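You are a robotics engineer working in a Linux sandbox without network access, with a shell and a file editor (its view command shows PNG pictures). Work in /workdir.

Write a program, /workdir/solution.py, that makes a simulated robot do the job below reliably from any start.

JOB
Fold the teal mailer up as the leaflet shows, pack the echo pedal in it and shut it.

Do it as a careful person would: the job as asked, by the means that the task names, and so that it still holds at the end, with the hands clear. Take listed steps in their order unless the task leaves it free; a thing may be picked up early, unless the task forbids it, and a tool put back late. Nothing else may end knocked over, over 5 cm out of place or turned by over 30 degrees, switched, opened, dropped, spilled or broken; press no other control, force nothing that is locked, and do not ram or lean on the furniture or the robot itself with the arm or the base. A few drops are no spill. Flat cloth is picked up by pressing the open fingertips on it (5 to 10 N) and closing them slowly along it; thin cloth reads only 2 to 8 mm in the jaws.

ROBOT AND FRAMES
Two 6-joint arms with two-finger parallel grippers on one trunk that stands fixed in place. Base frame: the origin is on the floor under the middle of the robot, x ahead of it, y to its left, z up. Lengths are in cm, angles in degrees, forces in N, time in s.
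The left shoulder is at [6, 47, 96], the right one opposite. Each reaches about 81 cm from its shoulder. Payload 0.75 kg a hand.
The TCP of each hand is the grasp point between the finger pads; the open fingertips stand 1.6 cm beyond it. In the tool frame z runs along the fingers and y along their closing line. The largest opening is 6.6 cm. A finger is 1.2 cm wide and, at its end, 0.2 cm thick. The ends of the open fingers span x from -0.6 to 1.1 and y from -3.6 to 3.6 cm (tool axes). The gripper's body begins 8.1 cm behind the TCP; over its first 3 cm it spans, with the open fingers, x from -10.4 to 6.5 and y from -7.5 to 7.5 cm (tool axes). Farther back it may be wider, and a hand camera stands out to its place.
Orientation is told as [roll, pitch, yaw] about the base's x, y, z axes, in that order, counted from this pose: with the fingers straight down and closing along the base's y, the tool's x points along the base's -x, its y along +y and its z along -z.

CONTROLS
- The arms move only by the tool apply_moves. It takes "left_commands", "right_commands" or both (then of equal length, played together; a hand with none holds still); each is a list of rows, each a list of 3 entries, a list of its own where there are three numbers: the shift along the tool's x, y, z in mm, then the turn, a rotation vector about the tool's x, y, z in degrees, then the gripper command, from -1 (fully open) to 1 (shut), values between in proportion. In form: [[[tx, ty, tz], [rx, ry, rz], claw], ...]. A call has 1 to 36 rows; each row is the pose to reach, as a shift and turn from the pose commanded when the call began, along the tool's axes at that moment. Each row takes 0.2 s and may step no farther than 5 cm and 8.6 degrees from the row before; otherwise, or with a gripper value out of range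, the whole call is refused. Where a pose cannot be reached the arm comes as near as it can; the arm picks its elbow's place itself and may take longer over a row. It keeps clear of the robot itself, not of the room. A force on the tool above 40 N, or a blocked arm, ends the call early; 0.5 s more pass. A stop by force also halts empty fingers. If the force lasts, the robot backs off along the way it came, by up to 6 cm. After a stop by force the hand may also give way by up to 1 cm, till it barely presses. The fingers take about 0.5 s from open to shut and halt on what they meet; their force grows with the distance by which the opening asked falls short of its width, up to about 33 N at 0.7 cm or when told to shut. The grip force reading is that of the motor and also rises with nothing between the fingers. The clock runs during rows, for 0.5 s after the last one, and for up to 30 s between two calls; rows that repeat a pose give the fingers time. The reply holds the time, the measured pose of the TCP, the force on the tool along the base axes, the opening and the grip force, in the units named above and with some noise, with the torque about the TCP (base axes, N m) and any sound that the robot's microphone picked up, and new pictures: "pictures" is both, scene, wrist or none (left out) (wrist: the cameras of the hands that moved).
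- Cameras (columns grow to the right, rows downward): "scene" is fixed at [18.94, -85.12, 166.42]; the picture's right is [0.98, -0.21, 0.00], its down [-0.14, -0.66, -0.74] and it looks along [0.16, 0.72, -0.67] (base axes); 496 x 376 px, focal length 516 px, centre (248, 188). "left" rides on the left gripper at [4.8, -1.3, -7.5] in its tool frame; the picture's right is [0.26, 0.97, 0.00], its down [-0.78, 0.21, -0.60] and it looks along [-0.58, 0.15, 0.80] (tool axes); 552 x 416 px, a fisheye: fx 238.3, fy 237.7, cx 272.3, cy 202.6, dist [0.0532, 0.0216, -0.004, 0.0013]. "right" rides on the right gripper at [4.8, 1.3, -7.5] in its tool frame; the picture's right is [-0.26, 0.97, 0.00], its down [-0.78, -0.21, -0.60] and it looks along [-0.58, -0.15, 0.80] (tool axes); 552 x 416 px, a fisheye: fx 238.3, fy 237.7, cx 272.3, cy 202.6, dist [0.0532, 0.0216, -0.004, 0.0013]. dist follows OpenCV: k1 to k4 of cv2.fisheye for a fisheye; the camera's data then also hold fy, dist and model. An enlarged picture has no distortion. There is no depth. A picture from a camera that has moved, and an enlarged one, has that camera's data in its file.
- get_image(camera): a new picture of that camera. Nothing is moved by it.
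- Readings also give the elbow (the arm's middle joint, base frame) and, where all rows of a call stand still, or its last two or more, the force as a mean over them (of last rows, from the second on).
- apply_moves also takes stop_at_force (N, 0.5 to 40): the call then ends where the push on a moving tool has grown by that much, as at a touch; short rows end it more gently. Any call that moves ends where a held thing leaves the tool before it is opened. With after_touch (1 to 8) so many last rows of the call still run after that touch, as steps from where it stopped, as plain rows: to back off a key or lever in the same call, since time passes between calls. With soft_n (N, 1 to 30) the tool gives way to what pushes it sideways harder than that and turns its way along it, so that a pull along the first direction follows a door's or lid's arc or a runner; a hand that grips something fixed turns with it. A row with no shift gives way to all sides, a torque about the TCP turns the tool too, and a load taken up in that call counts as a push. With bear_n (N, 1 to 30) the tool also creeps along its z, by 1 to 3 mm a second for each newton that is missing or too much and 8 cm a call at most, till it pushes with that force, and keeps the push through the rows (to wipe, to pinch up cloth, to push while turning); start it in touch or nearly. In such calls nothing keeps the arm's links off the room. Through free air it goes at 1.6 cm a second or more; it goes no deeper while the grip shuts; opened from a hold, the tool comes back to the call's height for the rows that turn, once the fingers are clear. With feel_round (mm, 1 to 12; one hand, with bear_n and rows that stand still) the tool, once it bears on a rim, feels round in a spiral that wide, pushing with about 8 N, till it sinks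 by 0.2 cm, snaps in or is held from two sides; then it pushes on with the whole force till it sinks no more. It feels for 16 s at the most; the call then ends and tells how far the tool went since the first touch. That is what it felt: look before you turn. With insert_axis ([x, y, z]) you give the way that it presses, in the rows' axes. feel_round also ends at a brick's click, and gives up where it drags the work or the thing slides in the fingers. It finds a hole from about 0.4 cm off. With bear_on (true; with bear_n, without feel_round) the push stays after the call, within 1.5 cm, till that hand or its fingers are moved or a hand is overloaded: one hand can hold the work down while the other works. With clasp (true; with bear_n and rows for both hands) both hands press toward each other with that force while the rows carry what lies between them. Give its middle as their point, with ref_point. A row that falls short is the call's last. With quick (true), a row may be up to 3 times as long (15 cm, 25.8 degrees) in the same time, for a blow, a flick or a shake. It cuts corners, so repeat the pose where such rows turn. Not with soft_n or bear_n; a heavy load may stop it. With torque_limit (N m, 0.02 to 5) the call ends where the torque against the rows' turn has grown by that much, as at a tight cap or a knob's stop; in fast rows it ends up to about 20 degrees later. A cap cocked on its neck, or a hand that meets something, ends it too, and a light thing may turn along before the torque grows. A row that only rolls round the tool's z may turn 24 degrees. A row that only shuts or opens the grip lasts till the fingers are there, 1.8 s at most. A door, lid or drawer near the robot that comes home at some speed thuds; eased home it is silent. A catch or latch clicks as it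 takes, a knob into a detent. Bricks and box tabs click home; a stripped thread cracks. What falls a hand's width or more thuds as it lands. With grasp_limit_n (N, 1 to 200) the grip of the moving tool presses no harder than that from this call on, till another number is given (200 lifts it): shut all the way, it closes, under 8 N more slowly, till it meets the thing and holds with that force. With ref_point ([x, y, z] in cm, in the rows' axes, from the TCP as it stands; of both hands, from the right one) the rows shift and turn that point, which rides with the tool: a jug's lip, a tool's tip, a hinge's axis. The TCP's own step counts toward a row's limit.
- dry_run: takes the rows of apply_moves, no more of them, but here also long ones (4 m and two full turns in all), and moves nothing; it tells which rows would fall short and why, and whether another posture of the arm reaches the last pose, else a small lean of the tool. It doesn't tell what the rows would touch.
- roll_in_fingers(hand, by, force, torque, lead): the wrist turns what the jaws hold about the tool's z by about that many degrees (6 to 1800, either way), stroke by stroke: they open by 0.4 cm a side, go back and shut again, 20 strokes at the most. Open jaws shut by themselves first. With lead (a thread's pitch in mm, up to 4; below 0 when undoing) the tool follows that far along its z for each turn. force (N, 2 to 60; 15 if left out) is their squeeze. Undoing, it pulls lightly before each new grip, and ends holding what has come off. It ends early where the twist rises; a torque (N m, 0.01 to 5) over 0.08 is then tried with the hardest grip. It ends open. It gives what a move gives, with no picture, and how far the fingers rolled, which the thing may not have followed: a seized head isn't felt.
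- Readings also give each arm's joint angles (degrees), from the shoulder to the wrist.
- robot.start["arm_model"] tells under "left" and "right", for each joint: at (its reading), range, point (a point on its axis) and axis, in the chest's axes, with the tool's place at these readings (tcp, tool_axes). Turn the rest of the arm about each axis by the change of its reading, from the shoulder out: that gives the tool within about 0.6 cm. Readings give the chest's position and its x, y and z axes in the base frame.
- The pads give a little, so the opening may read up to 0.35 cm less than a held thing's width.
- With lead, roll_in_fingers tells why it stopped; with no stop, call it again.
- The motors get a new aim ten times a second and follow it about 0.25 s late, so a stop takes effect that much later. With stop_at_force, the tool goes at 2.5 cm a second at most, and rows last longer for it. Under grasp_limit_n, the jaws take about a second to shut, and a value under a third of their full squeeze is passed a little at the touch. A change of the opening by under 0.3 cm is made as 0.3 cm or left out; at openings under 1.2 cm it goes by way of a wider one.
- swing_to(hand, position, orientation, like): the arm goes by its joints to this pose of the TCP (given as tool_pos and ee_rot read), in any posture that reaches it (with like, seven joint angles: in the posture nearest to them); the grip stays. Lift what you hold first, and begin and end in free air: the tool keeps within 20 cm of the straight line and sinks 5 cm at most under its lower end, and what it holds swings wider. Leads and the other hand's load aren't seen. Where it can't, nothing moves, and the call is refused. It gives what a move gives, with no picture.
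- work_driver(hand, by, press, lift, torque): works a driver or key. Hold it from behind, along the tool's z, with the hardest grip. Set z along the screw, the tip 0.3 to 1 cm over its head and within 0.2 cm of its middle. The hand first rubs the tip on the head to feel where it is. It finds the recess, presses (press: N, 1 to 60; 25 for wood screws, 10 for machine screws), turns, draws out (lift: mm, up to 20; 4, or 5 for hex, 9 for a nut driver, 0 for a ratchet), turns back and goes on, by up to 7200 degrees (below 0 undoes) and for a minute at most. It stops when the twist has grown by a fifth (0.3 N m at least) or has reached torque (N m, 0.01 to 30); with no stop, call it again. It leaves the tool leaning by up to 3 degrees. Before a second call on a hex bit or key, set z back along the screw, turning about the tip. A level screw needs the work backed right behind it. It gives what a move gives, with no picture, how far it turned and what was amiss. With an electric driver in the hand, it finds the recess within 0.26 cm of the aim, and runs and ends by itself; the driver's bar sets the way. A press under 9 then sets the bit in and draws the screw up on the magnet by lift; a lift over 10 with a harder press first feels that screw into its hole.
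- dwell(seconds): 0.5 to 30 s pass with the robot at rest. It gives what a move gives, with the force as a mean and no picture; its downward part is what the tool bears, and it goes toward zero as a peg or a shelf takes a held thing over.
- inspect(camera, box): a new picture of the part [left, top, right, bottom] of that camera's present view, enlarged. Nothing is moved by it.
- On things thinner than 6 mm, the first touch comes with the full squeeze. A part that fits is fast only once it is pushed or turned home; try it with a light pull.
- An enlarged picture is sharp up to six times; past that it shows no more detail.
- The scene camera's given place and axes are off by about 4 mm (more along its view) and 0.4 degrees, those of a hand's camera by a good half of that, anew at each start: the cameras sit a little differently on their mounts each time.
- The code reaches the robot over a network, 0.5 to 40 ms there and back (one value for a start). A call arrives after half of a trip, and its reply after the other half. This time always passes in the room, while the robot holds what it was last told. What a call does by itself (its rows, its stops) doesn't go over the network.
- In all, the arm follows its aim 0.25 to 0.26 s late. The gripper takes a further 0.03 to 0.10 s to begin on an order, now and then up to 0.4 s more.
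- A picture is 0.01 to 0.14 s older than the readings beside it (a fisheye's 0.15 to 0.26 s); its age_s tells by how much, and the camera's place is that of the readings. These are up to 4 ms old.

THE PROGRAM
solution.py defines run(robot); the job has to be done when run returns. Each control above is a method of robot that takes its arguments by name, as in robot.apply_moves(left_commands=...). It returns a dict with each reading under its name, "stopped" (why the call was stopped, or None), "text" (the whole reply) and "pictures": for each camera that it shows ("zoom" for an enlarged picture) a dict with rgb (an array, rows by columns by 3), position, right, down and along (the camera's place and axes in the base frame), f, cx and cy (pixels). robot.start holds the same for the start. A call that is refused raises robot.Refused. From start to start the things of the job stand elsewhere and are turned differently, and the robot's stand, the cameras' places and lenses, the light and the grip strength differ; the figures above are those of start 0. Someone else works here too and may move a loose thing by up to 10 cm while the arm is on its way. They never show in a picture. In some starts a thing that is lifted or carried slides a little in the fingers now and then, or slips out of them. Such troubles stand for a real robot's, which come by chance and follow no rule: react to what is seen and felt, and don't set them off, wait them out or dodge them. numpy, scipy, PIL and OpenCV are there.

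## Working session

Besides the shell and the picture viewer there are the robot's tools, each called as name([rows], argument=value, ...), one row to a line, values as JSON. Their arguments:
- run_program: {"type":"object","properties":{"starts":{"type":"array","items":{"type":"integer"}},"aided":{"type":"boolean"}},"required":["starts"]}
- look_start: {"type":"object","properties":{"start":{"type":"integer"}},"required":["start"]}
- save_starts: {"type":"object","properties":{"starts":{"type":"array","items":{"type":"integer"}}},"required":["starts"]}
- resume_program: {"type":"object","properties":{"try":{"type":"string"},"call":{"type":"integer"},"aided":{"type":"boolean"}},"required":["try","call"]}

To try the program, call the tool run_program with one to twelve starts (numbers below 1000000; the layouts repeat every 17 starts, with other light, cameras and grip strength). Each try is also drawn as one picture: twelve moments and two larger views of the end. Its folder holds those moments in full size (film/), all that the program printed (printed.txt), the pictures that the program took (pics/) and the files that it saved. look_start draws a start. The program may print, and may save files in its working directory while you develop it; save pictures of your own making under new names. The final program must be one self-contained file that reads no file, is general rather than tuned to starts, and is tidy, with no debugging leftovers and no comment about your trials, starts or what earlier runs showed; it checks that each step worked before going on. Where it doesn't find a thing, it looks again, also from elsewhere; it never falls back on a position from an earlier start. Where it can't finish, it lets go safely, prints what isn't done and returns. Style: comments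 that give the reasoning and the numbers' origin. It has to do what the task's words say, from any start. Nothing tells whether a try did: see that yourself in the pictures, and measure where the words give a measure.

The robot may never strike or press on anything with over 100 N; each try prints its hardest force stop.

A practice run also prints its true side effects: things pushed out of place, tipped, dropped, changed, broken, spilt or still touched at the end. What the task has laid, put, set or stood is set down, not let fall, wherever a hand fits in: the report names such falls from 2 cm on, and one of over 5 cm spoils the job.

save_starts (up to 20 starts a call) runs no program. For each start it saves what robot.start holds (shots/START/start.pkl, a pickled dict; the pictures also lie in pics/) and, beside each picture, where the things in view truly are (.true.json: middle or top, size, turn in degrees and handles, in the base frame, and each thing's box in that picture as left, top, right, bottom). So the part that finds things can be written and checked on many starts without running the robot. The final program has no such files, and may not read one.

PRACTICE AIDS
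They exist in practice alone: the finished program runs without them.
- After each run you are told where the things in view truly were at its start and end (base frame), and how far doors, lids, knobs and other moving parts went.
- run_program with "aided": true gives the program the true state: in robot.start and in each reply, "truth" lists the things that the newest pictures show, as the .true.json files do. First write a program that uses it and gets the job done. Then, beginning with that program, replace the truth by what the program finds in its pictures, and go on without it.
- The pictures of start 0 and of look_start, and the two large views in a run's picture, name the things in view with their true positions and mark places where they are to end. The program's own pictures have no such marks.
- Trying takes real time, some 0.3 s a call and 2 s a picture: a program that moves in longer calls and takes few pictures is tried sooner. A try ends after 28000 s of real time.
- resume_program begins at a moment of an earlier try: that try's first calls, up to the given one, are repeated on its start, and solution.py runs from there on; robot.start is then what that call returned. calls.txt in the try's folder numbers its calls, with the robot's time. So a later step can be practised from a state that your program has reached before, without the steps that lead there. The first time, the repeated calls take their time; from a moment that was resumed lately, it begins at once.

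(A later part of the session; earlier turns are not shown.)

run_program(starts=[20000,20037,20074,20111,20148,20185,20222,20259,20296,20333,20370,20407])

```text
start 20000: the program ran to its end; ended at 653 s after 365 calls; force stops 0; side effects: none; picture: runs/044_start20000/film.png
truly, at the start (base frame, cm): teal mailer middle [31.5, -6.5, 74.1], turned -61.0 degrees; echo pedal middle [52.9, -24.3, 76.1], turned 166.0 degrees; teal mailer inside top [31.8, -6.3, 74.3], turned -61.0 degrees; teal mailer left back ear middle [33.0, 8.2, 74.1], turned to 0.0 degrees (shut 90.0, open 0.0); teal mailer back wall middle [39.0, -2.3, 74.1], turned to -0.0 degrees (shut 90.0, open 0.0); teal mailer left lid wing middle [41.4, 11.3, 74.1], turned to 0.0 degrees (shut 90.0, open 0.0); teal mailer left outer wall middle [25.3, 4.5, 74.1], turned to -0.0 degrees (shut 90.0, open 0.0); teal mailer lid middle [46.5, 1.9, 74.1], turned to -0.0 degrees (shut 90.0, open 0.0); teal mailer left wall top middle [23.8, 7.2, 74.1], turned to 0.0 degrees (shut 90.0, open 0.0); teal mailer right inner wall middle [40.6, -22.8, 74.1], turned to 0.0 degrees (shut 90.0, open 0.0); teal mailer left inner wall middle [22.4, 9.8, 74.1], turned to 0.0 degrees (shut 90.0, open 0.0); teal mailer right wall top middle [39.1, -20.2, 74.1], turned to 0.0 degrees (shut 90.0, open 0.0); teal mailer right outer wall middle [37.6, -17.5, 74.1], turned to -0.0 degrees (shut 90.0, open 0.0); teal mailer left front ear middle [18.1, -0.1, 74.1], turned to -0.0 degrees (shut 90.0, open 0.0); teal mailer tuck flap middle [53.5, 5.8, 74.1], turned to -0.0 degrees (shut 90.0, open 0.0); teal mailer front wall middle [23.9, -10.7, 74.1], turned to 0.0 degrees (shut 90.0, open 0.0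)
truly, at the end (base frame, cm): teal mailer right wall top middle [34.9, -7.6, 79.6], turned to 92.3 degrees (shut 90.0, open 0.0); teal mailer left wall top middle [36.0, 11.4, 79.7], turned to 84.1 degrees (shut 90.0, open 0.0); teal mailer right lid wing middle [34.9, -6.7, 77.4], turned to 92.0 degrees (shut 90.0, open 0.0); teal mailer right outer wall middle [34.9, -7.9, 76.9], turned to 89.5 degrees (shut 90.0, open 0.0); teal mailer left lid wing middle [35.9, 10.6, 77.4], turned to 88.9 degrees (shut 90.0, open 0.0); teal mailer right inner wall middle [34.9, -7.2, 76.9], turned to 87.0 degrees (shut 90.0, open 0.0); teal mailer left outer wall middle [36.0, 11.8, 76.9], turned to 89.5 degrees (shut 90.0, open 0.0); teal mailer left inner wall middle [35.9, 11.0, 77.0], turned to 95.1 degrees (shut 90.0, open 0.0); teal mailer lid middle [35.4, 1.9, 79.4], turned to 90.9 degrees (shut 90.0, open 0.0); teal mailer front wall middle [29.5, 2.3, 76.9], turned to 89.0 degrees (shut 90.0, open 0.0); teal mailer tuck flap middle [29.8, 2.2, 76.8], turned to 88.6 degrees (shut 90.0, open 0.0); teal mailer back wall middle [41.2, 1.6, 76.9], turned to 91.4 degrees (shut 90.0, open 0.0); mailer leaflet middle [74.8, 12.5, 87.3], turned -86.0 degrees
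truly, parts that move: teal mailer left back ear turns from 90 (shut) to 0 (open) degrees: 0 at the start, -22.3 to 149 on the way, 89.5 at the end; teal mailer back wall turns from 90 (shut) to 0 (open) degrees: -0 at the start, -0 to 144.2 on the way, 91.4 at the end; teal mailer left lid wing turns from 90 (shut) to 0 (open) degrees: 0 at the start, 0 to 151.6 on the way, 88.9 at the end; teal mailer left outer wall turns from 90 (shut) to 0 (open) degrees: -0 at the start, -0.1 to 90.5 on the way, 89.5 at the end; teal mailer lid turns from 90 (shut) to 0 (open) degrees: -0 at the start, -3 to 90.9 on the way, 90.9 at the end; teal mailer left wall top turns from 90 (shut) to 0 (open) degrees: 0 at the start, 0 to 98.5 on the way, 84.1 at the end; teal mailer right inner wall turns from 90 (shut) to 0 (open) degrees: 0 at the start, -0.1 to 111 on the way, 87 at the end; teal mailer left inner wall turns from 90 (shut) to 0 (open) degrees: 0 at the start, 0 to 109.1 on the way, 95.1 at the end
The pedal is packed and the mailer is shut.

start 20037: the program ran to its end; ended at 635 s after 354 calls; force stops 0; side effects: none; picture: runs/044_start20037/film.png
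truly, at the start (base frame, cm): teal mailer middle [29.7, -6.5, 74.1], turned -54.0 degrees; echo pedal middle [54.3, -24.2, 76.1], turned -100.0 degrees; teal mailer inside top [30.0, -6.2, 74.3], turned -54.0 degrees; teal mailer left back ear middle [29.5, 8.3, 74.1], turned to 0.0 degrees (shut 90.0, open 0.0); teal mailer left outer wall middle [22.3, 3.7, 74.1], turned to -0.0 degrees (shut 90.0, open 0.0); teal mailer right inner wall middle [40.7, -21.6, 74.1], turned to 0.0 degrees (shut 90.0, open 0.0); teal mailer left wall top middle [20.5, 6.2, 74.1], turned to 0.0 degrees (shut 90.0, open 0.0); teal mailer back wall middle [36.7, -1.4, 74.1], turned to -0.0 degrees (shut 90.0, open 0.0); teal mailer left inner wall middle [18.7, 8.7, 74.1], turned to 0.0 degrees (shut 90.0, open 0.0); teal mailer left lid wing middle [37.4, 12.3, 74.1], turned to 0.0 degrees (shut 90.0, open 0.0); teal mailer right wall top middle [38.9, -19.2, 74.1], turned to 0.0 degrees (shut 90.0, open 0.0); teal mailer left front ear middle [15.7, -1.7, 74.1], turned to -0.0 degrees (shut 90.0, open 0.0); teal mailer lid middle [43.6, 3.6, 74.1], turned to -0.0 degrees (shut 90.0, open 0.0); teal mailer right front ear middle [29.9, -21.3, 74.1], turned to -0.0 degrees (shut 90.0, open 0.0); teal mailer front wall middle [22.7, -11.5, 74.1], turned to 0.0 degrees (shut 90.0, open 0.0); teal mailer right outer wall middle [37.1, -16.7, 74.1], turned to -0.0 degrees (shut 90.0, open 0.0)
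truly, at the end (base frame, cm): teal mailer right wall top middle [34.3, -7.3, 79.6], turned to 91.7 degrees (shut 90.0, open 0.0); teal mailer left wall top middle [36.1, 11.6, 79.7], turned to 88.5 degrees (shut 90.0, open 0.0); teal mailer right lid wing middle [34.3, -6.4, 77.4], turned to 92.0 degrees (shut 90.0, open 0.0); teal mailer right outer wall middle [34.2, -7.7, 76.9], turned to 89.5 degrees (shut 90.0, open 0.0); teal mailer left lid wing middle [36.0, 10.8, 77.4], turned to 90.4 degrees (shut 90.0, open 0.0); teal mailer right inner wall middle [34.3, -7.0, 76.9], turned to 87.6 degrees (shut 90.0, open 0.0); teal mailer left outer wall middle [36.2, 11.9, 76.9], turned to 89.5 degrees (shut 90.0, open 0.0); teal mailer left inner wall middle [36.1, 11.2, 77.0], turned to 90.8 degrees (shut 90.0, open 0.0); teal mailer lid middle [35.2, 2.1, 79.4], turned to 90.9 degrees (shut 90.0, open 0.0); teal mailer front wall middle [29.3, 2.7, 76.9], turned to 88.4 degrees (shut 90.0, open 0.0); teal mailer tuck flap middle [29.6, 2.7, 76.8], turned to 88.6 degrees (shut 90.0, open 0.0); teal mailer back wall middle [41.0, 1.6, 76.9], turned to 91.4 degrees (shut 90.0, open 0.0); mailer leaflet middle [73.2, 10.2, 87.3], turned -95.0 degrees
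truly, parts that move: teal mailer left back ear turns from 90 (shut) to 0 (open) degrees: 0 at the start, -22.8 to 150.6 on the way, 89.5 at the end; teal mailer left outer wall turns from 90 (shut) to 0 (open) degrees: -0 at the start, -0.1 to 90.5 on the way, 89.5 at the end; teal mailer right inner wall turns from 90 (shut) to 0 (open) degrees: 0 at the start, 0 to 110 on the way, 87.6 at the end; teal mailer left wall top turns from 90 (shut) to 0 (open) degrees: 0 at the start, 0 to 98.2 on the way, 88.5 at the end; teal mailer back wall turns from 90 (shut) to 0 (open) degrees: -0 at the start, -0 to 144.3 on the way, 91.4 at the end; teal mailer left inner wall turns from 90 (shut) to 0 (open) degrees: 0 at the start, 0 to 111.1 on the way, 90.8 at the end; teal mailer left lid wing turns from 90 (shut) to 0 (open) degrees: 0 at the start, 0 to 156.6 on the way, 90.4 at the end; teal mailer right wall top turns from 90 (shut) to 0 (open) degrees: 0 at the start, 0 to 97.4 on the way, 91.7 at the end
The pedal is packed and the mailer is shut.

start 20074: the program ran to its end; ended at 644 s after 365 calls; force stops 0; side effects: none; picture: runs/044_start20074/film.png
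truly, at the start (base frame, cm): teal mailer middle [30.4, -1.0, 74.1], turned -117.0 degrees; echo pedal middle [55.8, -24.8, 76.1], turned -17.0 degrees; teal mailer inside top [30.8, -1.1, 74.3], turned -117.0 degrees; teal mailer left outer wall middle [36.1, 10.3, 74.1], turned to -0.0 degrees (shut 90.0, open 0.0); teal mailer left back ear middle [43.5, 6.0, 74.1], turned to 0.0 degrees (shut 90.0, open 0.0); teal mailer left wall top middle [37.4, 13.1, 74.1], turned to 0.0 degrees (shut 90.0, open 0.0); teal mailer back wall middle [38.2, -4.8, 74.1], turned to -0.0 degrees (shut 90.0, open 0.0); teal mailer left front ear middle [28.2, 13.7, 74.1], turned to -0.0 degrees (shut 90.0, open 0.0); teal mailer left inner wall middle [38.8, 15.8, 74.1], turned to 0.0 degrees (shut 90.0, open 0.0); teal mailer front wall middle [22.7, 2.9, 74.1], turned to 0.0 degrees (shut 90.0, open 0.0); teal mailer left lid wing middle [50.7, 0.9, 74.1], turned to 0.0 degrees (shut 90.0, open 0.0); teal mailer lid middle [45.7, -8.6, 74.1], turned to -0.0 degrees (shut 90.0, open 0.0); teal mailer right lid wing middle [41.1, -18.3, 74.1], turned to 0.0 degrees (shut 90.0, open 0.0); teal mailer right back ear middle [32.6, -15.6, 74.1], turned to 0.0 degrees (shut 90.0, open 0.0); teal mailer right outer wall middle [24.8, -12.2, 74.1], turned to -0.0 degrees (shut 90.0, open 0.0); teal mailer right front ear middle [17.4, -7.9, 74.1], turned to -0.0 degrees (shut 90.0, open 0.0)
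truly, at the end (base frame, cm): teal mailer right wall top middle [33.3, -7.5, 79.6], turned to 92.4 degrees (shut 90.0, open 0.0); teal mailer left wall top middle [34.8, 11.5, 79.7], turned to 87.7 degrees (shut 90.0, open 0.0); teal mailer right lid wing middle [33.3, -6.6, 77.4], turned to 92.1 degrees (shut 90.0, open 0.0); teal mailer right outer wall middle [33.2, -7.8, 76.9], turned to 89.5 degrees (shut 90.0, open 0.0); teal mailer right inner wall middle [33.3, -7.1, 76.9], turned to 86.9 degrees (shut 90.0, open 0.0); teal mailer left lid wing middle [34.7, 10.7, 77.4], turned to 89.2 degrees (shut 90.0, open 0.0); teal mailer left outer wall middle [34.8, 11.8, 76.9], turned to 89.5 degrees (shut 90.0, open 0.0); teal mailer left inner wall middle [34.8, 11.1, 77.0], turned to 91.5 degrees (shut 90.0, open 0.0); teal mailer lid middle [34.1, 2.0, 79.4], turned to 90.9 degrees (shut 90.0, open 0.0); teal mailer front wall middle [28.1, 2.5, 76.9], turned to 89.0 degrees (shut 90.0, open 0.0); teal mailer tuck flap middle [28.4, 2.5, 76.8], turned to 88.6 degrees (shut 90.0, open 0.0); teal mailer back wall middle [39.9, 1.5, 76.9], turned to 91.4 degrees (shut 90.0, open 0.0)
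truly, parts that move: teal mailer left outer wall turns from 90 (shut) to 0 (open) degrees: -0 at the start, -0.1 to 90.5 on the way, 89.5 at the end; teal mailer left back ear turns from 90 (shut) to 0 (open) degrees: 0 at the start, -22.7 to 150.3 on the way, 89.5 at the end; teal mailer left wall top turns from 90 (shut) to 0 (open) degrees: 0 at the start, 0 to 96.1 on the way, 87.7 at the end; teal mailer back wall turns from 90 (shut) to 0 (open) degrees: -0 at the start, -0 to 144.3 on the way, 91.4 at the end; teal mailer left front ear turns from 90 (shut) to 0 (open) degrees: -0 at the start, -23.7 to 149.4 on the way, 89.5 at the end; teal mailer left inner wall turns from 90 (shut) to 0 (open) degrees: 0 at the start, 0 to 110.6 on the way, 91.5 at the end; teal mailer front wall turns from 90 (shut) to 0 (open) degrees: 0 at the start, 0 to 143.9 on the way, 89 at the end; teal mailer left lid wing turns from 90 (shut) to 0 (open) degrees: 0 at the start, 0 to 155.1 on the way, 89.2 at the end
The pedal is packed and the mailer is shut.

start 20111: the program ran to its end; ended at 634 s after 355 calls; force stops 0; side effects: none; picture: runs/044_start20111/film.png
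truly, at the start (base frame, cm): teal mailer middle [32.8, 9.0, 74.1], turned -76.0 degrees; echo pedal middle [58.2, -22.5, 76.1], turned 115.0 degrees; teal mailer inside top [33.2, 9.1, 74.3], turned -76.0 degrees; teal mailer left back ear middle [38.1, 22.8, 74.1], turned to 0.0 degrees (shut 90.0, open 0.0); teal mailer back wall middle [41.2, 11.2, 74.1], turned to -0.0 degrees (shut 90.0, open 0.0); teal mailer left outer wall middle [29.7, 21.2, 74.1], turned to -0.0 degrees (shut 90.0, open 0.0); teal mailer left lid wing middle [46.9, 23.7, 74.1], turned to 0.0 degrees (shut 90.0, open 0.0); teal mailer left wall top middle [28.9, 24.2, 74.1], turned to 0.0 degrees (shut 90.0, open 0.0); teal mailer lid middle [49.4, 13.2, 74.1], turned to -0.0 degrees (shut 90.0, open 0.0); teal mailer left inner wall middle [28.2, 27.2, 74.1], turned to 0.0 degrees (shut 90.0, open 0.0); teal mailer left front ear middle [21.6, 18.6, 74.1], turned to -0.0 degrees (shut 90.0, open 0.0); teal mailer front wall middle [24.4, 6.9, 74.1], turned to 0.0 degrees (shut 90.0, open 0.0); teal mailer right inner wall middle [37.4, -9.1, 74.1], turned to 0.0 degrees (shut 90.0, open 0.0); teal mailer right wall top middle [36.7, -6.2, 74.1], turned to 0.0 degrees (shut 90.0, open 0.0); teal mailer right back ear middle [44.0, -0.6, 74.1], turned to 0.0 degrees (shut 90.0, open 0.0); teal mailer right front ear middle [27.5, -4.8, 74.1], turned to -0.0 degrees (shut 90.0, open 0.0)
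truly, at the end (base frame, cm): teal mailer right wall top middle [32.7, -7.5, 79.6], turned to 92.4 degrees (shut 90.0, open 0.0); teal mailer left wall top middle [34.4, 11.4, 79.7], turned to 88.6 degrees (shut 90.0, open 0.0); teal mailer right lid wing middle [32.7, -6.7, 77.4], turned to 91.3 degrees (shut 90.0, open 0.0); teal mailer right outer wall middle [32.6, -7.9, 76.9], turned to 89.5 degrees (shut 90.0, open 0.0); teal mailer right inner wall middle [32.7, -7.2, 76.9], turned to 86.9 degrees (shut 90.0, open 0.0); teal mailer left lid wing middle [34.2, 10.5, 77.4], turned to 91.9 degrees (shut 90.0, open 0.0); teal mailer left outer wall middle [34.4, 11.8, 76.9], turned to 89.5 degrees (shut 90.0, open 0.0); teal mailer left inner wall middle [34.3, 11.0, 77.0], turned to 90.6 degrees (shut 90.0, open 0.0); teal mailer lid middle [33.5, 1.9, 79.4], turned to 90.9 degrees (shut 90.0, open 0.0); teal mailer front wall middle [27.6, 2.5, 76.9], turned to 89.0 degrees (shut 90.0, open 0.0); teal mailer tuck flap middle [27.9, 2.4, 76.8], turned to 88.7 degrees (shut 90.0, open 0.0); teal mailer back wall middle [39.3, 1.4, 76.9], turned to 91.4 degrees (shut 90.0, open 0.0)
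truly, parts that move: teal mailer left back ear turns from 90 (shut) to 0 (open) degrees: 0 at the start, -23.2 to 149.7 on the way, 89.5 at the end; teal mailer back wall turns from 90 (shut) to 0 (open) degrees: -0 at the start, -0 to 144.3 on the way, 91.4 at the end; teal mailer left outer wall turns from 90 (shut) to 0 (open) degrees: -0 at the start, -0.1 to 90.5 on the way, 89.5 at the end; teal mailer left lid wing turns from 90 (shut) to 0 (open) degrees: 0 at the start, 0 to 160 on the way, 91.9 at the end; teal mailer left wall top turns from 90 (shut) to 0 (open) degrees: 0 at the start, 0 to 94.4 on the way, 88.6 at the end; teal mailer lid turns from 90 (shut) to 0 (open) degrees: -0 at the start, -2.4 to 90.9 on the way, 90.9 at the end; teal mailer left inner wall turns from 90 (shut) to 0 (open) degrees: 0 at the start, 0 to 109.5 on the way, 90.6 at the end; teal mailer left front ear turns from 90 (shut) to 0 (open) degrees: -0 at the start, -23.7 to 150.8 on the way, 89.5 at the end
The pedal is packed and the mailer is shut.

start 20148: the program ran to its end; ended at 642 s after 365 calls; force stops 0; side effects: none; picture: runs/044_start20148/film.png
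truly, at the start (base frame, cm): teal mailer middle [35.9, 0.0, 74.1], turned -117.0 degrees; echo pedal middle [59.6, -21.4, 76.1], turned -81.0 degrees; teal mailer inside top [36.3, -0.2, 74.3], turned -117.0 degrees; teal mailer left front ear middle [33.7, 14.6, 74.1], turned to -0.0 degrees (shut 90.0, open 0.0); teal mailer left outer wall middle [41.5, 11.2, 74.1], turned to -0.0 degrees (shut 90.0, open 0.0); teal mailer front wall middle [28.2, 3.8, 74.1], turned to 0.0 degrees (shut 90.0, open 0.0); teal mailer left wall top middle [42.9, 14.0, 74.1], turned to 0.0 degrees (shut 90.0, open 0.0); teal mailer left inner wall middle [44.3, 16.7, 74.1], turned to 0.0 degrees (shut 90.0, open 0.0); teal mailer left back ear middle [48.9, 7.0, 74.1], turned to 0.0 degrees (shut 90.0, open 0.0); teal mailer right back ear middle [38.1, -14.7, 74.1], turned to 0.0 degrees (shut 90.0, open 0.0); teal mailer back wall middle [43.7, -3.9, 74.1], turned to -0.0 degrees (shut 90.0, open 0.0); teal mailer right inner wall middle [27.5, -16.8, 74.1], turned to 0.0 degrees (shut 90.0, open 0.0); teal mailer right wall top middle [28.9, -14.1, 74.1], turned to 0.0 degrees (shut 90.0, open 0.0); teal mailer right lid wing middle [46.6, -17.3, 74.1], turned to 0.0 degrees (shut 90.0, open 0.0); teal mailer right outer wall middle [30.3, -11.3, 74.1], turned to -0.0 degrees (shut 90.0, open 0.0); teal mailer right front ear middle [22.9, -7.0, 74.1], turned to -0.0 degrees (shut 90.0, open 0.0)
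truly, at the end (base frame, cm): teal mailer right wall top middle [33.1, -7.9, 79.7], turned to 86.6 degrees (shut 90.0, open 0.0); teal mailer left wall top middle [34.4, 11.1, 79.7], turned to 88.0 degrees (shut 90.0, open 0.0); teal mailer right lid wing middle [33.1, -7.1, 77.4], turned to 90.1 degrees (shut 90.0, open 0.0); teal mailer right outer wall middle [33.1, -8.2, 76.9], turned to 89.5 degrees (shut 90.0, open 0.0); teal mailer right inner wall middle [33.1, -7.5, 77.0], turned to 92.7 degrees (shut 90.0, open 0.0); teal mailer left lid wing middle [34.3, 10.3, 77.4], turned to 90.0 degrees (shut 90.0, open 0.0); teal mailer left outer wall middle [34.5, 11.4, 76.9], turned to 89.5 degrees (shut 90.0, open 0.0); teal mailer left inner wall middle [34.4, 10.7, 77.0], turned to 91.2 degrees (shut 90.0, open 0.0); teal mailer lid middle [33.8, 1.6, 79.4], turned to 90.9 degrees (shut 90.0, open 0.0); teal mailer front wall middle [27.8, 2.0, 76.9], turned to 89.0 degrees (shut 90.0, open 0.0); teal mailer tuck flap middle [28.1, 2.0, 76.8], turned to 88.6 degrees (shut 90.0, open 0.0); teal mailer back wall middle [39.6, 1.2, 76.9], turned to 91.4 degrees (shut 90.0, open 0.0); mailer leaflet middle [74.2, 9.2, 87.3], turned -76.0 degrees
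truly, parts that move: teal mailer left front ear turns from 90 (shut) to 0 (open) degrees: -0 at the start, -24.5 to 147.8 on the way, 89.5 at the end; teal mailer left outer wall turns from 90 (shut) to 0 (open) degrees: -0 at the start, -0.1 to 90.5 on the way, 89.5 at the end; teal mailer front wall turns from 90 (shut) to 0 (open) degrees: 0 at the start, -0.2 to 144.6 on the way, 89 at the end; teal mailer left wall top turns from 90 (shut) to 0 (open) degrees: 0 at the start, 0 to 96.3 on the way, 88 at the end; teal mailer left inner wall turns from 90 (shut) to 0 (open) degrees: 0 at the start, 0 to 110.7 on the way, 91.2 at the end; teal mailer left back ear turns from 90 (shut) to 0 (open) degrees: 0 at the start, -23.2 to 151.2 on the way, 89.5 at the end; teal mailer right back ear turns from 90 (shut) to 0 (open) degrees: 0 at the start, -19.6 to 151.5 on the way, 89.5 at the end; teal mailer back wall turns from 90 (shut) to 0 (open) degrees: -0 at the start, -0 to 144.7 on the way, 91.4 at the end
The pedal is packed and the mailer is shut.

start 20185: the program ran to its end; ended at 647 s after 365 calls; force stops 0; side effects: none; picture: runs/044_start20185/film.png
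truly, at the start (base frame, cm): teal mailer middle [30.5, 0.3, 74.1], turned -56.0 degrees; echo pedal middle [55.9, -22.1, 76.1], turned -94.0 degrees; teal mailer inside top [30.8, 0.5, 74.3], turned -56.0 degrees; teal mailer right inner wall middle [41.0, -15.2, 74.1], turned to 0.0 degrees (shut 90.0, open 0.0); teal mailer right wall top middle [39.3, -12.7, 74.1], turned to 0.0 degrees (shut 90.0, open 0.0); teal mailer right front ear middle [30.2, -14.5, 74.1], turned to -0.0 degrees (shut 90.0, open 0.0); teal mailer right outer wall middle [37.6, -10.2, 74.1], turned to -0.0 degrees (shut 90.0, open 0.0); teal mailer left outer wall middle [23.4, 10.7, 74.1], turned to -0.0 degrees (shut 90.0, open 0.0); teal mailer left back ear middle [30.8, 15.0, 74.1], turned to 0.0 degrees (shut 90.0, open 0.0); teal mailer left wall top middle [21.7, 13.2, 74.1], turned to 0.0 degrees (shut 90.0, open 0.0); teal mailer right back ear middle [44.3, -5.0, 74.1], turned to 0.0 degrees (shut 90.0, open 0.0); teal mailer back wall middle [37.7, 5.1, 74.1], turned to -0.0 degrees (shut 90.0, open 0.0); teal mailer left inner wall middle [20.0, 15.8, 74.1], turned to 0.0 degrees (shut 90.0, open 0.0); teal mailer left front ear middle [16.7, 5.5, 74.1], turned to -0.0 degrees (shut 90.0, open 0.0); teal mailer front wall middle [23.4, -4.6, 74.1], turned to 0.0 degrees (shut 90.0, open 0.0); teal mailer left lid wing middle [38.8, 18.8, 74.1], turned to 0.0 degrees (shut 90.0, open 0.0)
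truly, at the end (base frame, cm): teal mailer right wall top middle [35.6, -8.0, 79.6], turned to 92.2 degrees (shut 90.0, open 0.0); teal mailer left wall top middle [36.4, 11.1, 79.7], turned to 89.8 degrees (shut 90.0, open 0.0); teal mailer right lid wing middle [35.6, -7.2, 77.4], turned to 89.4 degrees (shut 90.0, open 0.0); teal mailer left lid wing middle [36.3, 10.2, 77.4], turned to 89.6 degrees (shut 90.0, open 0.0); teal mailer right outer wall middle [35.6, -8.3, 76.9], turned to 89.5 degrees (shut 90.0, open 0.0); teal mailer left outer wall middle [36.4, 11.4, 76.9], turned to 89.5 degrees (shut 90.0, open 0.0); teal mailer right inner wall middle [35.7, -7.6, 76.9], turned to 87.0 degrees (shut 90.0, open 0.0); teal mailer left inner wall middle [36.4, 10.7, 77.0], turned to 89.5 degrees (shut 90.0, open 0.0); teal mailer lid middle [36.0, 1.5, 79.4], turned to 90.9 degrees (shut 90.0, open 0.0); teal mailer front wall middle [30.1, 1.8, 76.9], turned to 88.9 degrees (shut 90.0, open 0.0); teal mailer tuck flap middle [30.4, 1.8, 76.8], turned to 88.6 degrees (shut 90.0, open 0.0); teal mailer back wall middle [41.8, 1.3, 76.9], turned to 91.4 degrees (shut 90.0, open 0.0); mailer leaflet middle [72.0, 9.4, 87.3], turned -89.0 degrees
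truly, parts that move: teal mailer right inner wall turns from 90 (shut) to 0 (open) degrees: 0 at the start, 0 to 108.8 on the way, 87 at the end; teal mailer right wall top turns from 90 (shut) to 0 (open) degrees: 0 at the start, 0 to 97.7 on the way, 92.2 at the end; teal mailer right front ear turns from 90 (shut) to 0 (open) degrees: -0 at the start, -16.2 to 152.2 on the way, 89.5 at the end; teal mailer right outer wall turns from 90 (shut) to 0 (open) degrees: -0 at the start, -0.2 to 90.5 on the way, 89.5 at the end; teal mailer left outer wall turns from 90 (shut) to 0 (open) degrees: -0 at the start, -0.1 to 90.5 on the way, 89.5 at the end; teal mailer left back ear turns from 90 (shut) to 0 (open) degrees: 0 at the start, -23.2 to 151.2 on the way, 89.5 at the end; teal mailer left wall top turns from 90 (shut) to 0 (open) degrees: 0 at the start, 0 to 98.5 on the way, 89.8 at the end; teal mailer right back ear turns from 90 (shut) to 0 (open) degrees: 0 at the start, -19.7 to 153.4 on the way, 89.5 at the end
The pedal is packed and the mailer is shut.

start 20222: the program ran to its end; ended at 641 s after 352 calls; force stops 0; side effects: none; picture: runs/044_start20222/film.png
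truly, at the start (base frame, cm): teal mailer middle [33.0, 4.2, 74.1], turned -67.0 degrees; echo pedal middle [57.5, -24.2, 76.1], turned 22.0 degrees; teal mailer inside top [33.4, 4.3, 74.3], turned -67.0 degrees; teal mailer left outer wall middle [28.0, 15.8, 74.1], turned to -0.0 degrees (shut 90.0, open 0.0); teal mailer back wall middle [41.0, 7.6, 74.1], turned to -0.0 degrees (shut 90.0, open 0.0); teal mailer left back ear middle [36.0, 18.7, 74.1], turned to 0.0 degrees (shut 90.0, open 0.0); teal mailer left wall top middle [26.8, 18.6, 74.1], turned to 0.0 degrees (shut 90.0, open 0.0); teal mailer front wall middle [25.1, 0.8, 74.1], turned to 0.0 degrees (shut 90.0, open 0.0); teal mailer left front ear middle [20.4, 11.9, 74.1], turned to -0.0 degrees (shut 90.0, open 0.0); teal mailer left inner wall middle [25.6, 21.4, 74.1], turned to 0.0 degrees (shut 90.0, open 0.0); teal mailer lid middle [48.7, 11.0, 74.1], turned to -0.0 degrees (shut 90.0, open 0.0); teal mailer left lid wing middle [44.7, 20.8, 74.1], turned to 0.0 degrees (shut 90.0, open 0.0); teal mailer right outer wall middle [38.0, -7.4, 74.1], turned to -0.0 degrees (shut 90.0, open 0.0); teal mailer right back ear middle [45.6, -3.6, 74.1], turned to 0.0 degrees (shut 90.0, open 0.0); teal mailer right front ear middle [29.9, -10.3, 74.1], turned to -0.0 degrees (shut 90.0, open 0.0); teal mailer right wall top middle [39.2, -10.2, 74.1], turned to 0.0 degrees (shut 90.0, open 0.0)
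truly, at the end (base frame, cm): teal mailer right wall top middle [33.6, -7.5, 79.6], turned to 92.3 degrees (shut 90.0, open 0.0); teal mailer left wall top middle [35.2, 11.5, 79.7], turned to 87.9 degrees (shut 90.0, open 0.0); teal mailer right lid wing middle [33.6, -6.6, 77.4], turned to 92.2 degrees (shut 90.0, open 0.0); teal mailer left lid wing middle [35.0, 10.7, 77.4], turned to 88.9 degrees (shut 90.0, open 0.0); teal mailer right outer wall middle [33.6, -7.9, 76.9], turned to 89.5 degrees (shut 90.0, open 0.0); teal mailer left outer wall middle [35.2, 11.8, 76.9], turned to 89.5 degrees (shut 90.0, open 0.0); teal mailer right inner wall middle [33.6, -7.1, 76.9], turned to 87.0 degrees (shut 90.0, open 0.0); teal mailer left inner wall middle [35.1, 11.1, 77.0], turned to 91.3 degrees (shut 90.0, open 0.0); teal mailer lid middle [34.4, 2.0, 79.4], turned to 90.9 degrees (shut 90.0, open 0.0); teal mailer front wall middle [28.4, 2.5, 76.9], turned to 89.0 degrees (shut 90.0, open 0.0); teal mailer tuck flap middle [28.7, 2.4, 76.8], turned to 88.6 degrees (shut 90.0, open 0.0); teal mailer back wall middle [40.2, 1.5, 76.9], turned to 91.4 degrees (shut 90.0, open 0.0)
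truly, parts that move: teal mailer left outer wall turns from 90 (shut) to 0 (open) degrees: -0 at the start, -0.1 to 90.4 on the way, 89.5 at the end; teal mailer back wall turns from 90 (shut) to 0 (open) degrees: -0 at the start, -0 to 144.1 on the way, 91.4 at the end; teal mailer left back ear turns from 90 (shut) to 0 (open) degrees: 0 at the start, -23.2 to 150.5 on the way, 89.5 at the end; teal mailer left wall top turns from 90 (shut) to 0 (open) degrees: 0 at the start, 0 to 95.6 on the way, 87.9 at the end; teal mailer front wall turns from 90 (shut) to 0 (open) degrees: 0 at the start, -0.2 to 144 on the way, 89 at the end; teal mailer left front ear turns from 90 (shut) to 0 (open) degrees: -0 at the start, -23.5 to 149 on the way, 89.5 at the end; teal mailer left inner wall turns from 90 (shut) to 0 (open) degrees: 0 at the start, 0 to 110.8 on the way, 91.3 at the end; teal mailer lid turns from 90 (shut) to 0 (open) degrees: -0 at the start, -2.8 to 90.9 on the way, 90.9 at the end
The pedal is packed and the mailer is shut.

start 20259: the program ran to its end; ended at 644 s after 365 calls; force stops 0; side effects: none; picture: runs/044_start20259/film.png
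truly, at the start (base frame, cm): teal mailer middle [34.1, -3.5, 74.1], turned -79.0 degrees; echo pedal middle [60.2, -23.5, 76.1], turned 91.0 degrees; teal mailer inside top [34.5, -3.4, 74.3], turned -79.0 degrees; teal mailer left outer wall middle [31.8, 8.9, 74.1], turned to -0.0 degrees (shut 90.0, open 0.0); teal mailer left wall top middle [31.2, 11.9, 74.1], turned to 0.0 degrees (shut 90.0, open 0.0); teal mailer left inner wall middle [30.6, 14.9, 74.1], turned to 0.0 degrees (shut 90.0, open 0.0); teal mailer left back ear middle [40.2, 10.0, 74.1], turned to 0.0 degrees (shut 90.0, open 0.0); teal mailer left front ear middle [23.5, 6.8, 74.1], turned to -0.0 degrees (shut 90.0, open 0.0); teal mailer back wall middle [42.6, -1.9, 74.1], turned to -0.0 degrees (shut 90.0, open 0.0); teal mailer left lid wing middle [49.1, 10.2, 74.1], turned to 0.0 degrees (shut 90.0, open 0.0); teal mailer front wall middle [25.6, -5.1, 74.1], turned to 0.0 degrees (shut 90.0, open 0.0); teal mailer lid middle [50.9, -0.3, 74.1], turned to -0.0 degrees (shut 90.0, open 0.0); teal mailer right inner wall middle [37.5, -21.9, 74.1], turned to 0.0 degrees (shut 90.0, open 0.0); teal mailer right wall top middle [37.0, -18.9, 74.1], turned to 0.0 degrees (shut 90.0, open 0.0); teal mailer right front ear middle [27.9, -16.9, 74.1], turned to -0.0 degrees (shut 90.0, open 0.0); teal mailer right outer wall middle [36.4, -15.9, 74.1], turned to -0.0 degrees (shut 90.0, open 0.0)
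truly, at the end (base frame, cm): teal mailer right wall top middle [33.4, -7.6, 79.6], turned to 90.8 degrees (shut 90.0, open 0.0); teal mailer left wall top middle [34.8, 11.4, 79.7], turned to 80.6 degrees (shut 90.0, open 0.0); teal mailer right lid wing middle [33.5, -6.8, 77.4], turned to 89.4 degrees (shut 90.0, open 0.0); teal mailer right outer wall middle [33.4, -7.9, 76.9], turned to 89.5 degrees (shut 90.0, open 0.0); teal mailer right inner wall middle [33.5, -7.2, 76.9], turned to 88.4 degrees (shut 90.0, open 0.0); teal mailer left lid wing middle [34.7, 10.6, 77.4], turned to 90.5 degrees (shut 90.0, open 0.0); teal mailer left outer wall middle [34.8, 11.7, 76.9], turned to 89.6 degrees (shut 90.0, open 0.0); teal mailer left inner wall middle [34.8, 11.0, 77.1], turned to 98.6 degrees (shut 90.0, open 0.0); teal mailer lid middle [34.2, 1.9, 79.4], turned to 90.9 degrees (shut 90.0, open 0.0); teal mailer front wall middle [28.2, 2.4, 76.9], turned to 89.0 degrees (shut 90.0, open 0.0); teal mailer tuck flap middle [28.5, 2.3, 76.8], turned to 88.7 degrees (shut 90.0, open 0.0); teal mailer back wall middle [40.0, 1.5, 76.9], turned to 91.4 degrees (shut 90.0, open 0.0)
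truly, parts that move: teal mailer left outer wall turns from 90 (shut) to 0 (open) degrees: -0 at the start, -0.1 to 90.4 on the way, 89.6 at the end; teal mailer left wall top turns from 90 (shut) to 0 (open) degrees: 0 at the start, 0 to 80.9 on the way, 80.6 at the end; teal mailer left inner wall turns from 90 (shut) to 0 (open) degrees: 0 at the start, 0 to 110.7 on the way, 98.6 at the end; teal mailer left back ear turns from 90 (shut) to 0 (open) degrees: 0 at the start, -18.6 to 151.7 on the way, 89.5 at the end; teal mailer left front ear turns from 90 (shut) to 0 (open) degrees: -0 at the start, -20.1 to 146.8 on the way, 89.5 at the end; teal mailer back wall turns from 90 (shut) to 0 (open) degrees: -0 at the start, -0 to 141.6 on the way, 91.4 at the end; teal mailer left lid wing turns from 90 (shut) to 0 (open) degrees: 0 at the start, 0 to 156.7 on the way, 90.5 at the end; teal mailer front wall turns from 90 (shut) to 0 (open) degrees: 0 at the start, 0 to 142.1 on the way, 89 at the end
The pedal is packed and the mailer is shut.

start 20296: the program ran to its end; ended at 648 s after 365 calls; force stops 0; side effects: none; picture: runs/044_start20296/film.png
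truly, at the start (base frame, cm): teal mailer middle [35.8, 6.9, 74.1], turned -110.0 degrees; echo pedal middle [59.2, -23.2, 76.1], turned 109.0 degrees; teal mailer inside top [36.2, 6.8, 74.3], turned -110.0 degrees; teal mailer right inner wall middle [29.4, -10.7, 74.1], turned to 0.0 degrees (shut 90.0, open 0.0); teal mailer right wall top middle [30.4, -7.8, 74.1], turned to 0.0 degrees (shut 90.0, open 0.0); teal mailer right back ear middle [39.7, -7.4, 74.1], turned to 0.0 degrees (shut 90.0, open 0.0); teal mailer right outer wall middle [31.5, -4.9, 74.1], turned to -0.0 degrees (shut 90.0, open 0.0); teal mailer front wall middle [27.8, 9.9, 74.1], turned to 0.0 degrees (shut 90.0, open 0.0); teal mailer left front ear middle [32.0, 21.2, 74.1], turned to -0.0 degrees (shut 90.0, open 0.0); teal mailer left outer wall middle [40.2, 18.7, 74.1], turned to -0.0 degrees (shut 90.0, open 0.0); teal mailer left wall top middle [41.3, 21.6, 74.1], turned to 0.0 degrees (shut 90.0, open 0.0); teal mailer right lid wing middle [48.4, -9.1, 74.1], turned to 0.0 degrees (shut 90.0, open 0.0); teal mailer right front ear middle [23.7, -1.5, 74.1], turned to -0.0 degrees (shut 90.0, open 0.0); teal mailer left inner wall middle [42.3, 24.5, 74.1], turned to 0.0 degrees (shut 90.0, open 0.0); teal mailer back wall middle [44.0, 3.9, 74.1], turned to -0.0 degrees (shut 90.0, open 0.0); teal mailer left back ear middle [48.0, 15.3, 74.1], turned to 0.0 degrees (shut 90.0, open 0.0)
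truly, at the end (base frame, cm): teal mailer left wall top middle [36.1, 12.4, 79.7], turned to 88.1 degrees (shut 90.0, open 0.0); teal mailer right wall top middle [35.1, -6.7, 79.6], turned to 92.4 degrees (shut 90.0, open 0.0); teal mailer left lid wing middle [36.0, 11.5, 77.4], turned to 90.8 degrees (shut 90.0, open 0.0); teal mailer right lid wing middle [35.1, -5.8, 77.4], turned to 89.7 degrees (shut 90.0, open 0.0); teal mailer left outer wall middle [36.1, 12.7, 76.9], turned to 89.5 degrees (shut 90.0, open 0.0); teal mailer right outer wall middle [35.1, -7.0, 76.9], turned to 89.5 degrees (shut 90.0, open 0.0); teal mailer left inner wall middle [36.1, 12.0, 77.0], turned to 91.1 degrees (shut 90.0, open 0.0); teal mailer right inner wall middle [35.1, -6.3, 76.9], turned to 86.8 degrees (shut 90.0, open 0.0); teal mailer lid middle [35.6, 2.8, 79.4], turned to 90.9 degrees (shut 90.0, open 0.0); teal mailer front wall middle [29.7, 3.2, 76.9], turned to 88.9 degrees (shut 90.0, open 0.0); teal mailer tuck flap middle [30.0, 3.1, 76.8], turned to 88.6 degrees (shut 90.0, open 0.0); teal mailer back wall middle [41.4, 2.5, 76.9], turned to 91.4 degrees (shut 90.0, open 0.0)
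truly, parts that move: teal mailer right inner wall turns from 90 (shut) to 0 (open) degrees: 0 at the start, 0 to 109.9 on the way, 86.8 at the end; teal mailer right wall top turns from 90 (shut) to 0 (open) degrees: 0 at the start, 0 to 95.8 on the way, 92.4 at the end; teal mailer right back ear turns from 90 (shut) to 0 (open) degrees: 0 at the start, -19.4 to 153.6 on the way, 89.5 at the end; teal mailer right outer wall turns from 90 (shut) to 0 (open) degrees: -0 at the start, -0.3 to 90.4 on the way, 89.5 at the end; teal mailer front wall turns from 90 (shut) to 0 (open) degrees: 0 at the start, -0.2 to 144.1 on the way, 88.9 at the end; teal mailer left front ear turns from 90 (shut) to 0 (open) degrees: -0 at the start, -23.6 to 148.9 on the way, 89.5 at the end; teal mailer left outer wall turns from 90 (shut) to 0 (open) degrees: -0 at the start, -0.1 to 90.5 on the way, 89.5 at the end; teal mailer left wall top turns from 90 (shut) to 0 (open) degrees: 0 at the start, 0 to 98.3 on the way, 88.1 at the end
The pedal is packed and the mailer is shut.

start 20333: the program ran to its end; ended at 638 s after 355 calls; force stops 0; side effects: none; picture: runs/044_start20333/film.png
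truly, at the start (base frame, cm): teal mailer middle [38.4, 11.0, 74.1], turned -85.0 degrees; echo pedal middle [57.8, -24.1, 76.1], turned -3.0 degrees; teal mailer inside top [38.8, 11.1, 74.3], turned -85.0 degrees; teal mailer left outer wall middle [37.2, 23.6, 74.1], turned to -0.0 degrees (shut 90.0, open 0.0); teal mailer left wall top middle [37.0, 26.7, 74.1], turned to 0.0 degrees (shut 90.0, open 0.0); teal mailer left front ear middle [28.8, 22.3, 74.1], turned to -0.0 degrees (shut 90.0, open 0.0); teal mailer left back ear middle [45.8, 23.8, 74.1], turned to 0.0 degrees (shut 90.0, open 0.0); teal mailer front wall middle [29.8, 10.3, 74.1], turned to 0.0 degrees (shut 90.0, open 0.0); teal mailer back wall middle [47.0, 11.8, 74.1], turned to -0.0 degrees (shut 90.0, open 0.0); teal mailer left inner wall middle [36.7, 29.7, 74.1], turned to 0.0 degrees (shut 90.0, open 0.0); teal mailer left lid wing middle [54.6, 23.2, 74.1], turned to 0.0 degrees (shut 90.0, open 0.0); teal mailer lid middle [55.5, 12.6, 74.1], turned to -0.0 degrees (shut 90.0, open 0.0); teal mailer right outer wall middle [39.5, -1.5, 74.1], turned to -0.0 degrees (shut 90.0, open 0.0); teal mailer right front ear middle [31.0, -1.8, 74.1], turned to -0.0 degrees (shut 90.0, open 0.0); teal mailer right back ear middle [47.9, -0.2, 74.1], turned to 0.0 degrees (shut 90.0, open 0.0); teal mailer right wall top middle [39.8, -4.6, 74.1], turned to 0.0 degrees (shut 90.0, open 0.0)
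truly, at the end (base frame, cm): teal mailer right wall top middle [34.6, -6.9, 79.6], turned to 91.9 degrees (shut 90.0, open 0.0); teal mailer left wall top middle [35.9, 12.1, 79.7], turned to 84.1 degrees (shut 90.0, open 0.0); teal mailer right lid wing middle [34.7, -6.0, 77.4], turned to 91.2 degrees (shut 90.0, open 0.0); teal mailer right outer wall middle [34.6, -7.2, 76.9], turned to 89.5 degrees (shut 90.0, open 0.0); teal mailer right inner wall middle [34.7, -6.5, 76.9], turned to 87.4 degrees (shut 90.0, open 0.0); teal mailer left lid wing middle [35.8, 11.3, 77.4], turned to 89.1 degrees (shut 90.0, open 0.0); teal mailer left outer wall middle [35.9, 12.4, 76.9], turned to 89.5 degrees (shut 90.0, open 0.0); teal mailer left inner wall middle [35.9, 11.7, 77.0], turned to 95.1 degrees (shut 90.0, open 0.0); teal mailer lid middle [35.3, 2.6, 79.4], turned to 90.9 degrees (shut 90.0, open 0.0); teal mailer front wall middle [29.3, 3.0, 76.9], turned to 89.0 degrees (shut 90.0, open 0.0); teal mailer tuck flap middle [29.6, 3.0, 76.8], turned to 88.6 degrees (shut 90.0, open 0.0); teal mailer back wall middle [41.1, 2.2, 76.9], turned to 91.4 degrees (shut 90.0, open 0.0)
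truly, parts that move: teal mailer left outer wall turns from 90 (shut) to 0 (open) degrees: -0 at the start, -0.1 to 90.5 on the way, 89.5 at the end; teal mailer left wall top turns from 90 (shut) to 0 (open) degrees: 0 at the start, 0 to 92.8 on the way, 84.1 at the end; teal mailer left front ear turns from 90 (shut) to 0 (open) degrees: -0 at the start, -20.8 to 148.3 on the way, 89.5 at the end; teal mailer left back ear turns from 90 (shut) to 0 (open) degrees: 0 at the start, -19.4 to 151.6 on the way, 89.5 at the end; teal mailer front wall turns from 90 (shut) to 0 (open) degrees: 0 at the start, -0.1 to 142.5 on the way, 89 at the end; teal mailer back wall turns from 90 (shut) to 0 (open) degrees: -0 at the start, -0 to 142.4 on the way, 91.4 at the end; teal mailer left inner wall turns from 90 (shut) to 0 (open) degrees: 0 at the start, 0 to 110.6 on the way, 95.1 at the end; teal mailer left lid wing turns from 90 (shut) to 0 (open) degrees: 0 at the start, 0 to 154.6 on the way, 89.1 at the end
The pedal is packed and the mailer is shut.

start 20370: the program ran to its end; ended at 666 s after 383 calls; force stops 1, the hardest at 40 N; side effects: none; picture: runs/044_start20370/film.png
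truly, at the start (base frame, cm): teal mailer middle [30.9, 4.0, 74.1], turned -69.0 degrees; echo pedal middle [60.3, -23.7, 76.1], turned 88.0 degrees; teal mailer inside top [31.3, 4.2, 74.3], turned -69.0 degrees; teal mailer right inner wall middle [37.5, -13.5, 74.1], turned to 0.0 degrees (shut 90.0, open 0.0); teal mailer right wall top middle [36.4, -10.6, 74.1], turned to 0.0 degrees (shut 90.0, open 0.0); teal mailer right outer wall middle [35.3, -7.7, 74.1], turned to -0.0 degrees (shut 90.0, open 0.0); teal mailer right front ear middle [27.2, -10.3, 74.1], turned to -0.0 degrees (shut 90.0, open 0.0); teal mailer right back ear middle [43.1, -4.3, 74.1], turned to 0.0 degrees (shut 90.0, open 0.0); teal mailer left back ear middle [34.6, 18.4, 74.1], turned to 0.0 degrees (shut 90.0, open 0.0); teal mailer left outer wall middle [26.4, 15.8, 74.1], turned to -0.0 degrees (shut 90.0, open 0.0); teal mailer left wall top middle [25.3, 18.7, 74.1], turned to 0.0 degrees (shut 90.0, open 0.0); teal mailer back wall middle [39.0, 7.1, 74.1], turned to -0.0 degrees (shut 90.0, open 0.0); teal mailer left inner wall middle [24.3, 21.5, 74.1], turned to 0.0 degrees (shut 90.0, open 0.0); teal mailer left lid wing middle [43.3, 20.2, 74.1], turned to 0.0 degrees (shut 90.0, open 0.0); teal mailer left front ear middle [18.6, 12.3, 74.1], turned to -0.0 degrees (shut 90.0, open 0.0); teal mailer lid middle [46.9, 10.1, 74.1], turned to -0.0 degrees (shut 90.0, open 0.0)
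truly, at the end (base frame, cm): teal mailer right wall top middle [33.5, -7.4, 79.6], turned to 92.7 degrees (shut 90.0, open 0.0); teal mailer left wall top middle [34.6, 11.6, 79.7], turned to 89.5 degrees (shut 90.0, open 0.0); teal mailer right lid wing middle [33.5, -6.5, 77.4], turned to 93.0 degrees (shut 90.0, open 0.0); teal mailer right outer wall middle [33.5, -7.7, 76.9], turned to 89.5 degrees (shut 90.0, open 0.0); teal mailer right inner wall middle [33.5, -7.0, 76.9], turned to 86.6 degrees (shut 90.0, open 0.0); teal mailer left lid wing middle [34.5, 10.8, 77.4], turned to 88.9 degrees (shut 90.0, open 0.0); teal mailer left outer wall middle [34.6, 11.9, 76.9], turned to 89.5 degrees (shut 90.0, open 0.0); teal mailer left inner wall middle [34.5, 11.2, 77.0], turned to 89.7 degrees (shut 90.0, open 0.0); teal mailer lid middle [34.0, 2.1, 79.4], turned to 90.9 degrees (shut 90.0, open 0.0); teal mailer front wall middle [28.1, 2.4, 76.9], turned to 89.0 degrees (shut 90.0, open 0.0); teal mailer tuck flap middle [28.4, 2.4, 76.8], turned to 88.7 degrees (shut 90.0, open 0.0); teal mailer back wall middle [39.8, 1.8, 76.9], turned to 91.4 degrees (shut 90.0, open 0.0)
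truly, parts that move: teal mailer right inner wall turns from 90 (shut) to 0 (open) degrees: 0 at the start, 0 to 109.8 on the way, 86.6 at the end; teal mailer right wall top turns from 90 (shut) to 0 (open) degrees: 0 at the start, 0 to 97.9 on the way, 92.7 at the end; teal mailer right outer wall turns from 90 (shut) to 0 (open) degrees: -0 at the start, -0.1 to 90.5 on the way, 89.5 at the end; teal mailer right front ear turns from 90 (shut) to 0 (open) degrees: -0 at the start, -19.4 to 151 on the way, 89.5 at the end; teal mailer right back ear turns from 90 (shut) to 0 (open) degrees: 0 at the start, -20 to 156.3 on the way, 89.5 at the end; teal mailer left back ear turns from 90 (shut) to 0 (open) degrees: 0 at the start, -23.2 to 149.9 on the way, 89.5 at the end; teal mailer left outer wall turns from 90 (shut) to 0 (open) degrees: -0 at the start, -0.1 to 90.4 on the way, 89.5 at the end; teal mailer left wall top turns from 90 (shut) to 0 (open) degrees: 0 at the start, 0 to 98.5 on the way, 89.5 at the end
Interrupted while trying to raise the back wall: stopped in row 5 (left hand): the force on the tool passed its limit at 40 N (the readings are from after the stop); the commanded pose is now the measured one
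Trying again to raise the back wall.
The pedal is packed and the mailer is shut.

start 20407: the program ran to its end; ended at 671 s after 386 calls; force stops 1, the hardest at 40 N; side effects: none; picture: runs/044_start20407/film.png
truly, at the start (base frame, cm): teal mailer middle [31.0, -0.5, 74.1], turned -85.0 degrees; echo pedal middle [52.3, -21.7, 76.1], turned -93.0 degrees; teal mailer inside top [31.4, -0.4, 74.3], turned -85.0 degrees; teal mailer left back ear middle [38.5, 12.3, 74.1], turned to 0.0 degrees (shut 90.0, open 0.0); teal mailer left outer wall middle [29.9, 12.1, 74.1], turned to -0.0 degrees (shut 90.0, open 0.0); teal mailer left wall top middle [29.7, 15.2, 74.1], turned to 0.0 degrees (shut 90.0, open 0.0); teal mailer right inner wall middle [32.5, -19.1, 74.1], turned to 0.0 degrees (shut 90.0, open 0.0); teal mailer back wall middle [39.6, 0.2, 74.1], turned to -0.0 degrees (shut 90.0, open 0.0); teal mailer right wall top middle [32.3, -16.1, 74.1], turned to 0.0 degrees (shut 90.0, open 0.0); teal mailer left inner wall middle [29.4, 18.2, 74.1], turned to 0.0 degrees (shut 90.0, open 0.0); teal mailer right back ear middle [40.5, -11.8, 74.1], turned to 0.0 degrees (shut 90.0, open 0.0); teal mailer right outer wall middle [32.0, -13.0, 74.1], turned to -0.0 degrees (shut 90.0, open 0.0); teal mailer left lid wing middle [47.3, 11.6, 74.1], turned to 0.0 degrees (shut 90.0, open 0.0); teal mailer left front ear middle [21.5, 10.9, 74.1], turned to -0.0 degrees (shut 90.0, open 0.0); teal mailer lid middle [48.1, 0.9, 74.1], turned to -0.0 degrees (shut 90.0, open 0.0); teal mailer front wall middle [22.4, -1.2, 74.1], turned to 0.0 degrees (shut 90.0, open 0.0)
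truly, at the end (base frame, cm): teal mailer right wall top middle [33.1, -7.7, 79.7], turned to 84.6 degrees (shut 90.0, open 0.0); teal mailer left wall top middle [34.8, 11.2, 79.7], turned to 82.3 degrees (shut 90.0, open 0.0); teal mailer right lid wing middle [33.2, -6.9, 77.4], turned to 89.7 degrees (shut 90.0, open 0.0); teal mailer right outer wall middle [33.1, -8.1, 76.9], turned to 89.5 degrees (shut 90.0, open 0.0); teal mailer right inner wall middle [33.2, -7.4, 77.0], turned to 94.7 degrees (shut 90.0, open 0.0); teal mailer left lid wing middle [34.7, 10.4, 77.4], turned to 90.2 degrees (shut 90.0, open 0.0); teal mailer left outer wall middle [34.8, 11.6, 76.9], turned to 89.5 degrees (shut 90.0, open 0.0); teal mailer left inner wall middle [34.8, 10.8, 77.0], turned to 96.8 degrees (shut 90.0, open 0.0); teal mailer lid middle [34.0, 1.7, 79.4], turned to 90.9 degrees (shut 90.0, open 0.0); teal mailer front wall middle [28.0, 2.3, 76.9], turned to 89.0 degrees (shut 90.0, open 0.0); teal mailer tuck flap middle [28.3, 2.2, 76.8], turned to 88.7 degrees (shut 90.0, open 0.0); teal mailer back wall middle [39.8, 1.2, 76.9], turned to 91.4 degrees (shut 90.0, open 0.0)
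truly, parts that move: teal mailer left back ear turns from 90 (shut) to 0 (open) degrees: 0 at the start, -21.1 to 152.6 on the way, 89.5 at the end; teal mailer left outer wall turns from 90 (shut) to 0 (open) degrees: -0 at the start, -0.1 to 90.5 on the way, 89.5 at the end; teal mailer left wall top turns from 90 (shut) to 0 (open) degrees: 0 at the start, 0 to 95.2 on the way, 82.3 at the end; teal mailer right inner wall turns from 90 (shut) to 0 (open) degrees: 0 at the start, 0 to 108.3 on the way, 94.7 at the end; teal mailer back wall turns from 90 (shut) to 0 (open) degrees: -0 at the start, -0 to 143.3 on the way, 91.4 at the end; teal mailer right wall top turns from 90 (shut) to 0 (open) degrees: 0 at the start, 0 to 93.1 on the way, 84.6 at the end; teal mailer left inner wall turns from 90 (shut) to 0 (open) degrees: 0 at the start, 0 to 108.4 on the way, 96.8 at the end; teal mailer right back ear turns from 90 (shut) to 0 (open) degrees: 0 at the start, -15.6 to 153.2 on the way, 89.5 at the end
Interrupted while trying to raise the back wall: stopped in row 5 (left hand): the force on the tool passed its limit at 40 N (the readings are from after the stop); the commanded pose is now the measured one
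Trying again to raise the back wall.
The pedal is packed and the mailer is shut.
```

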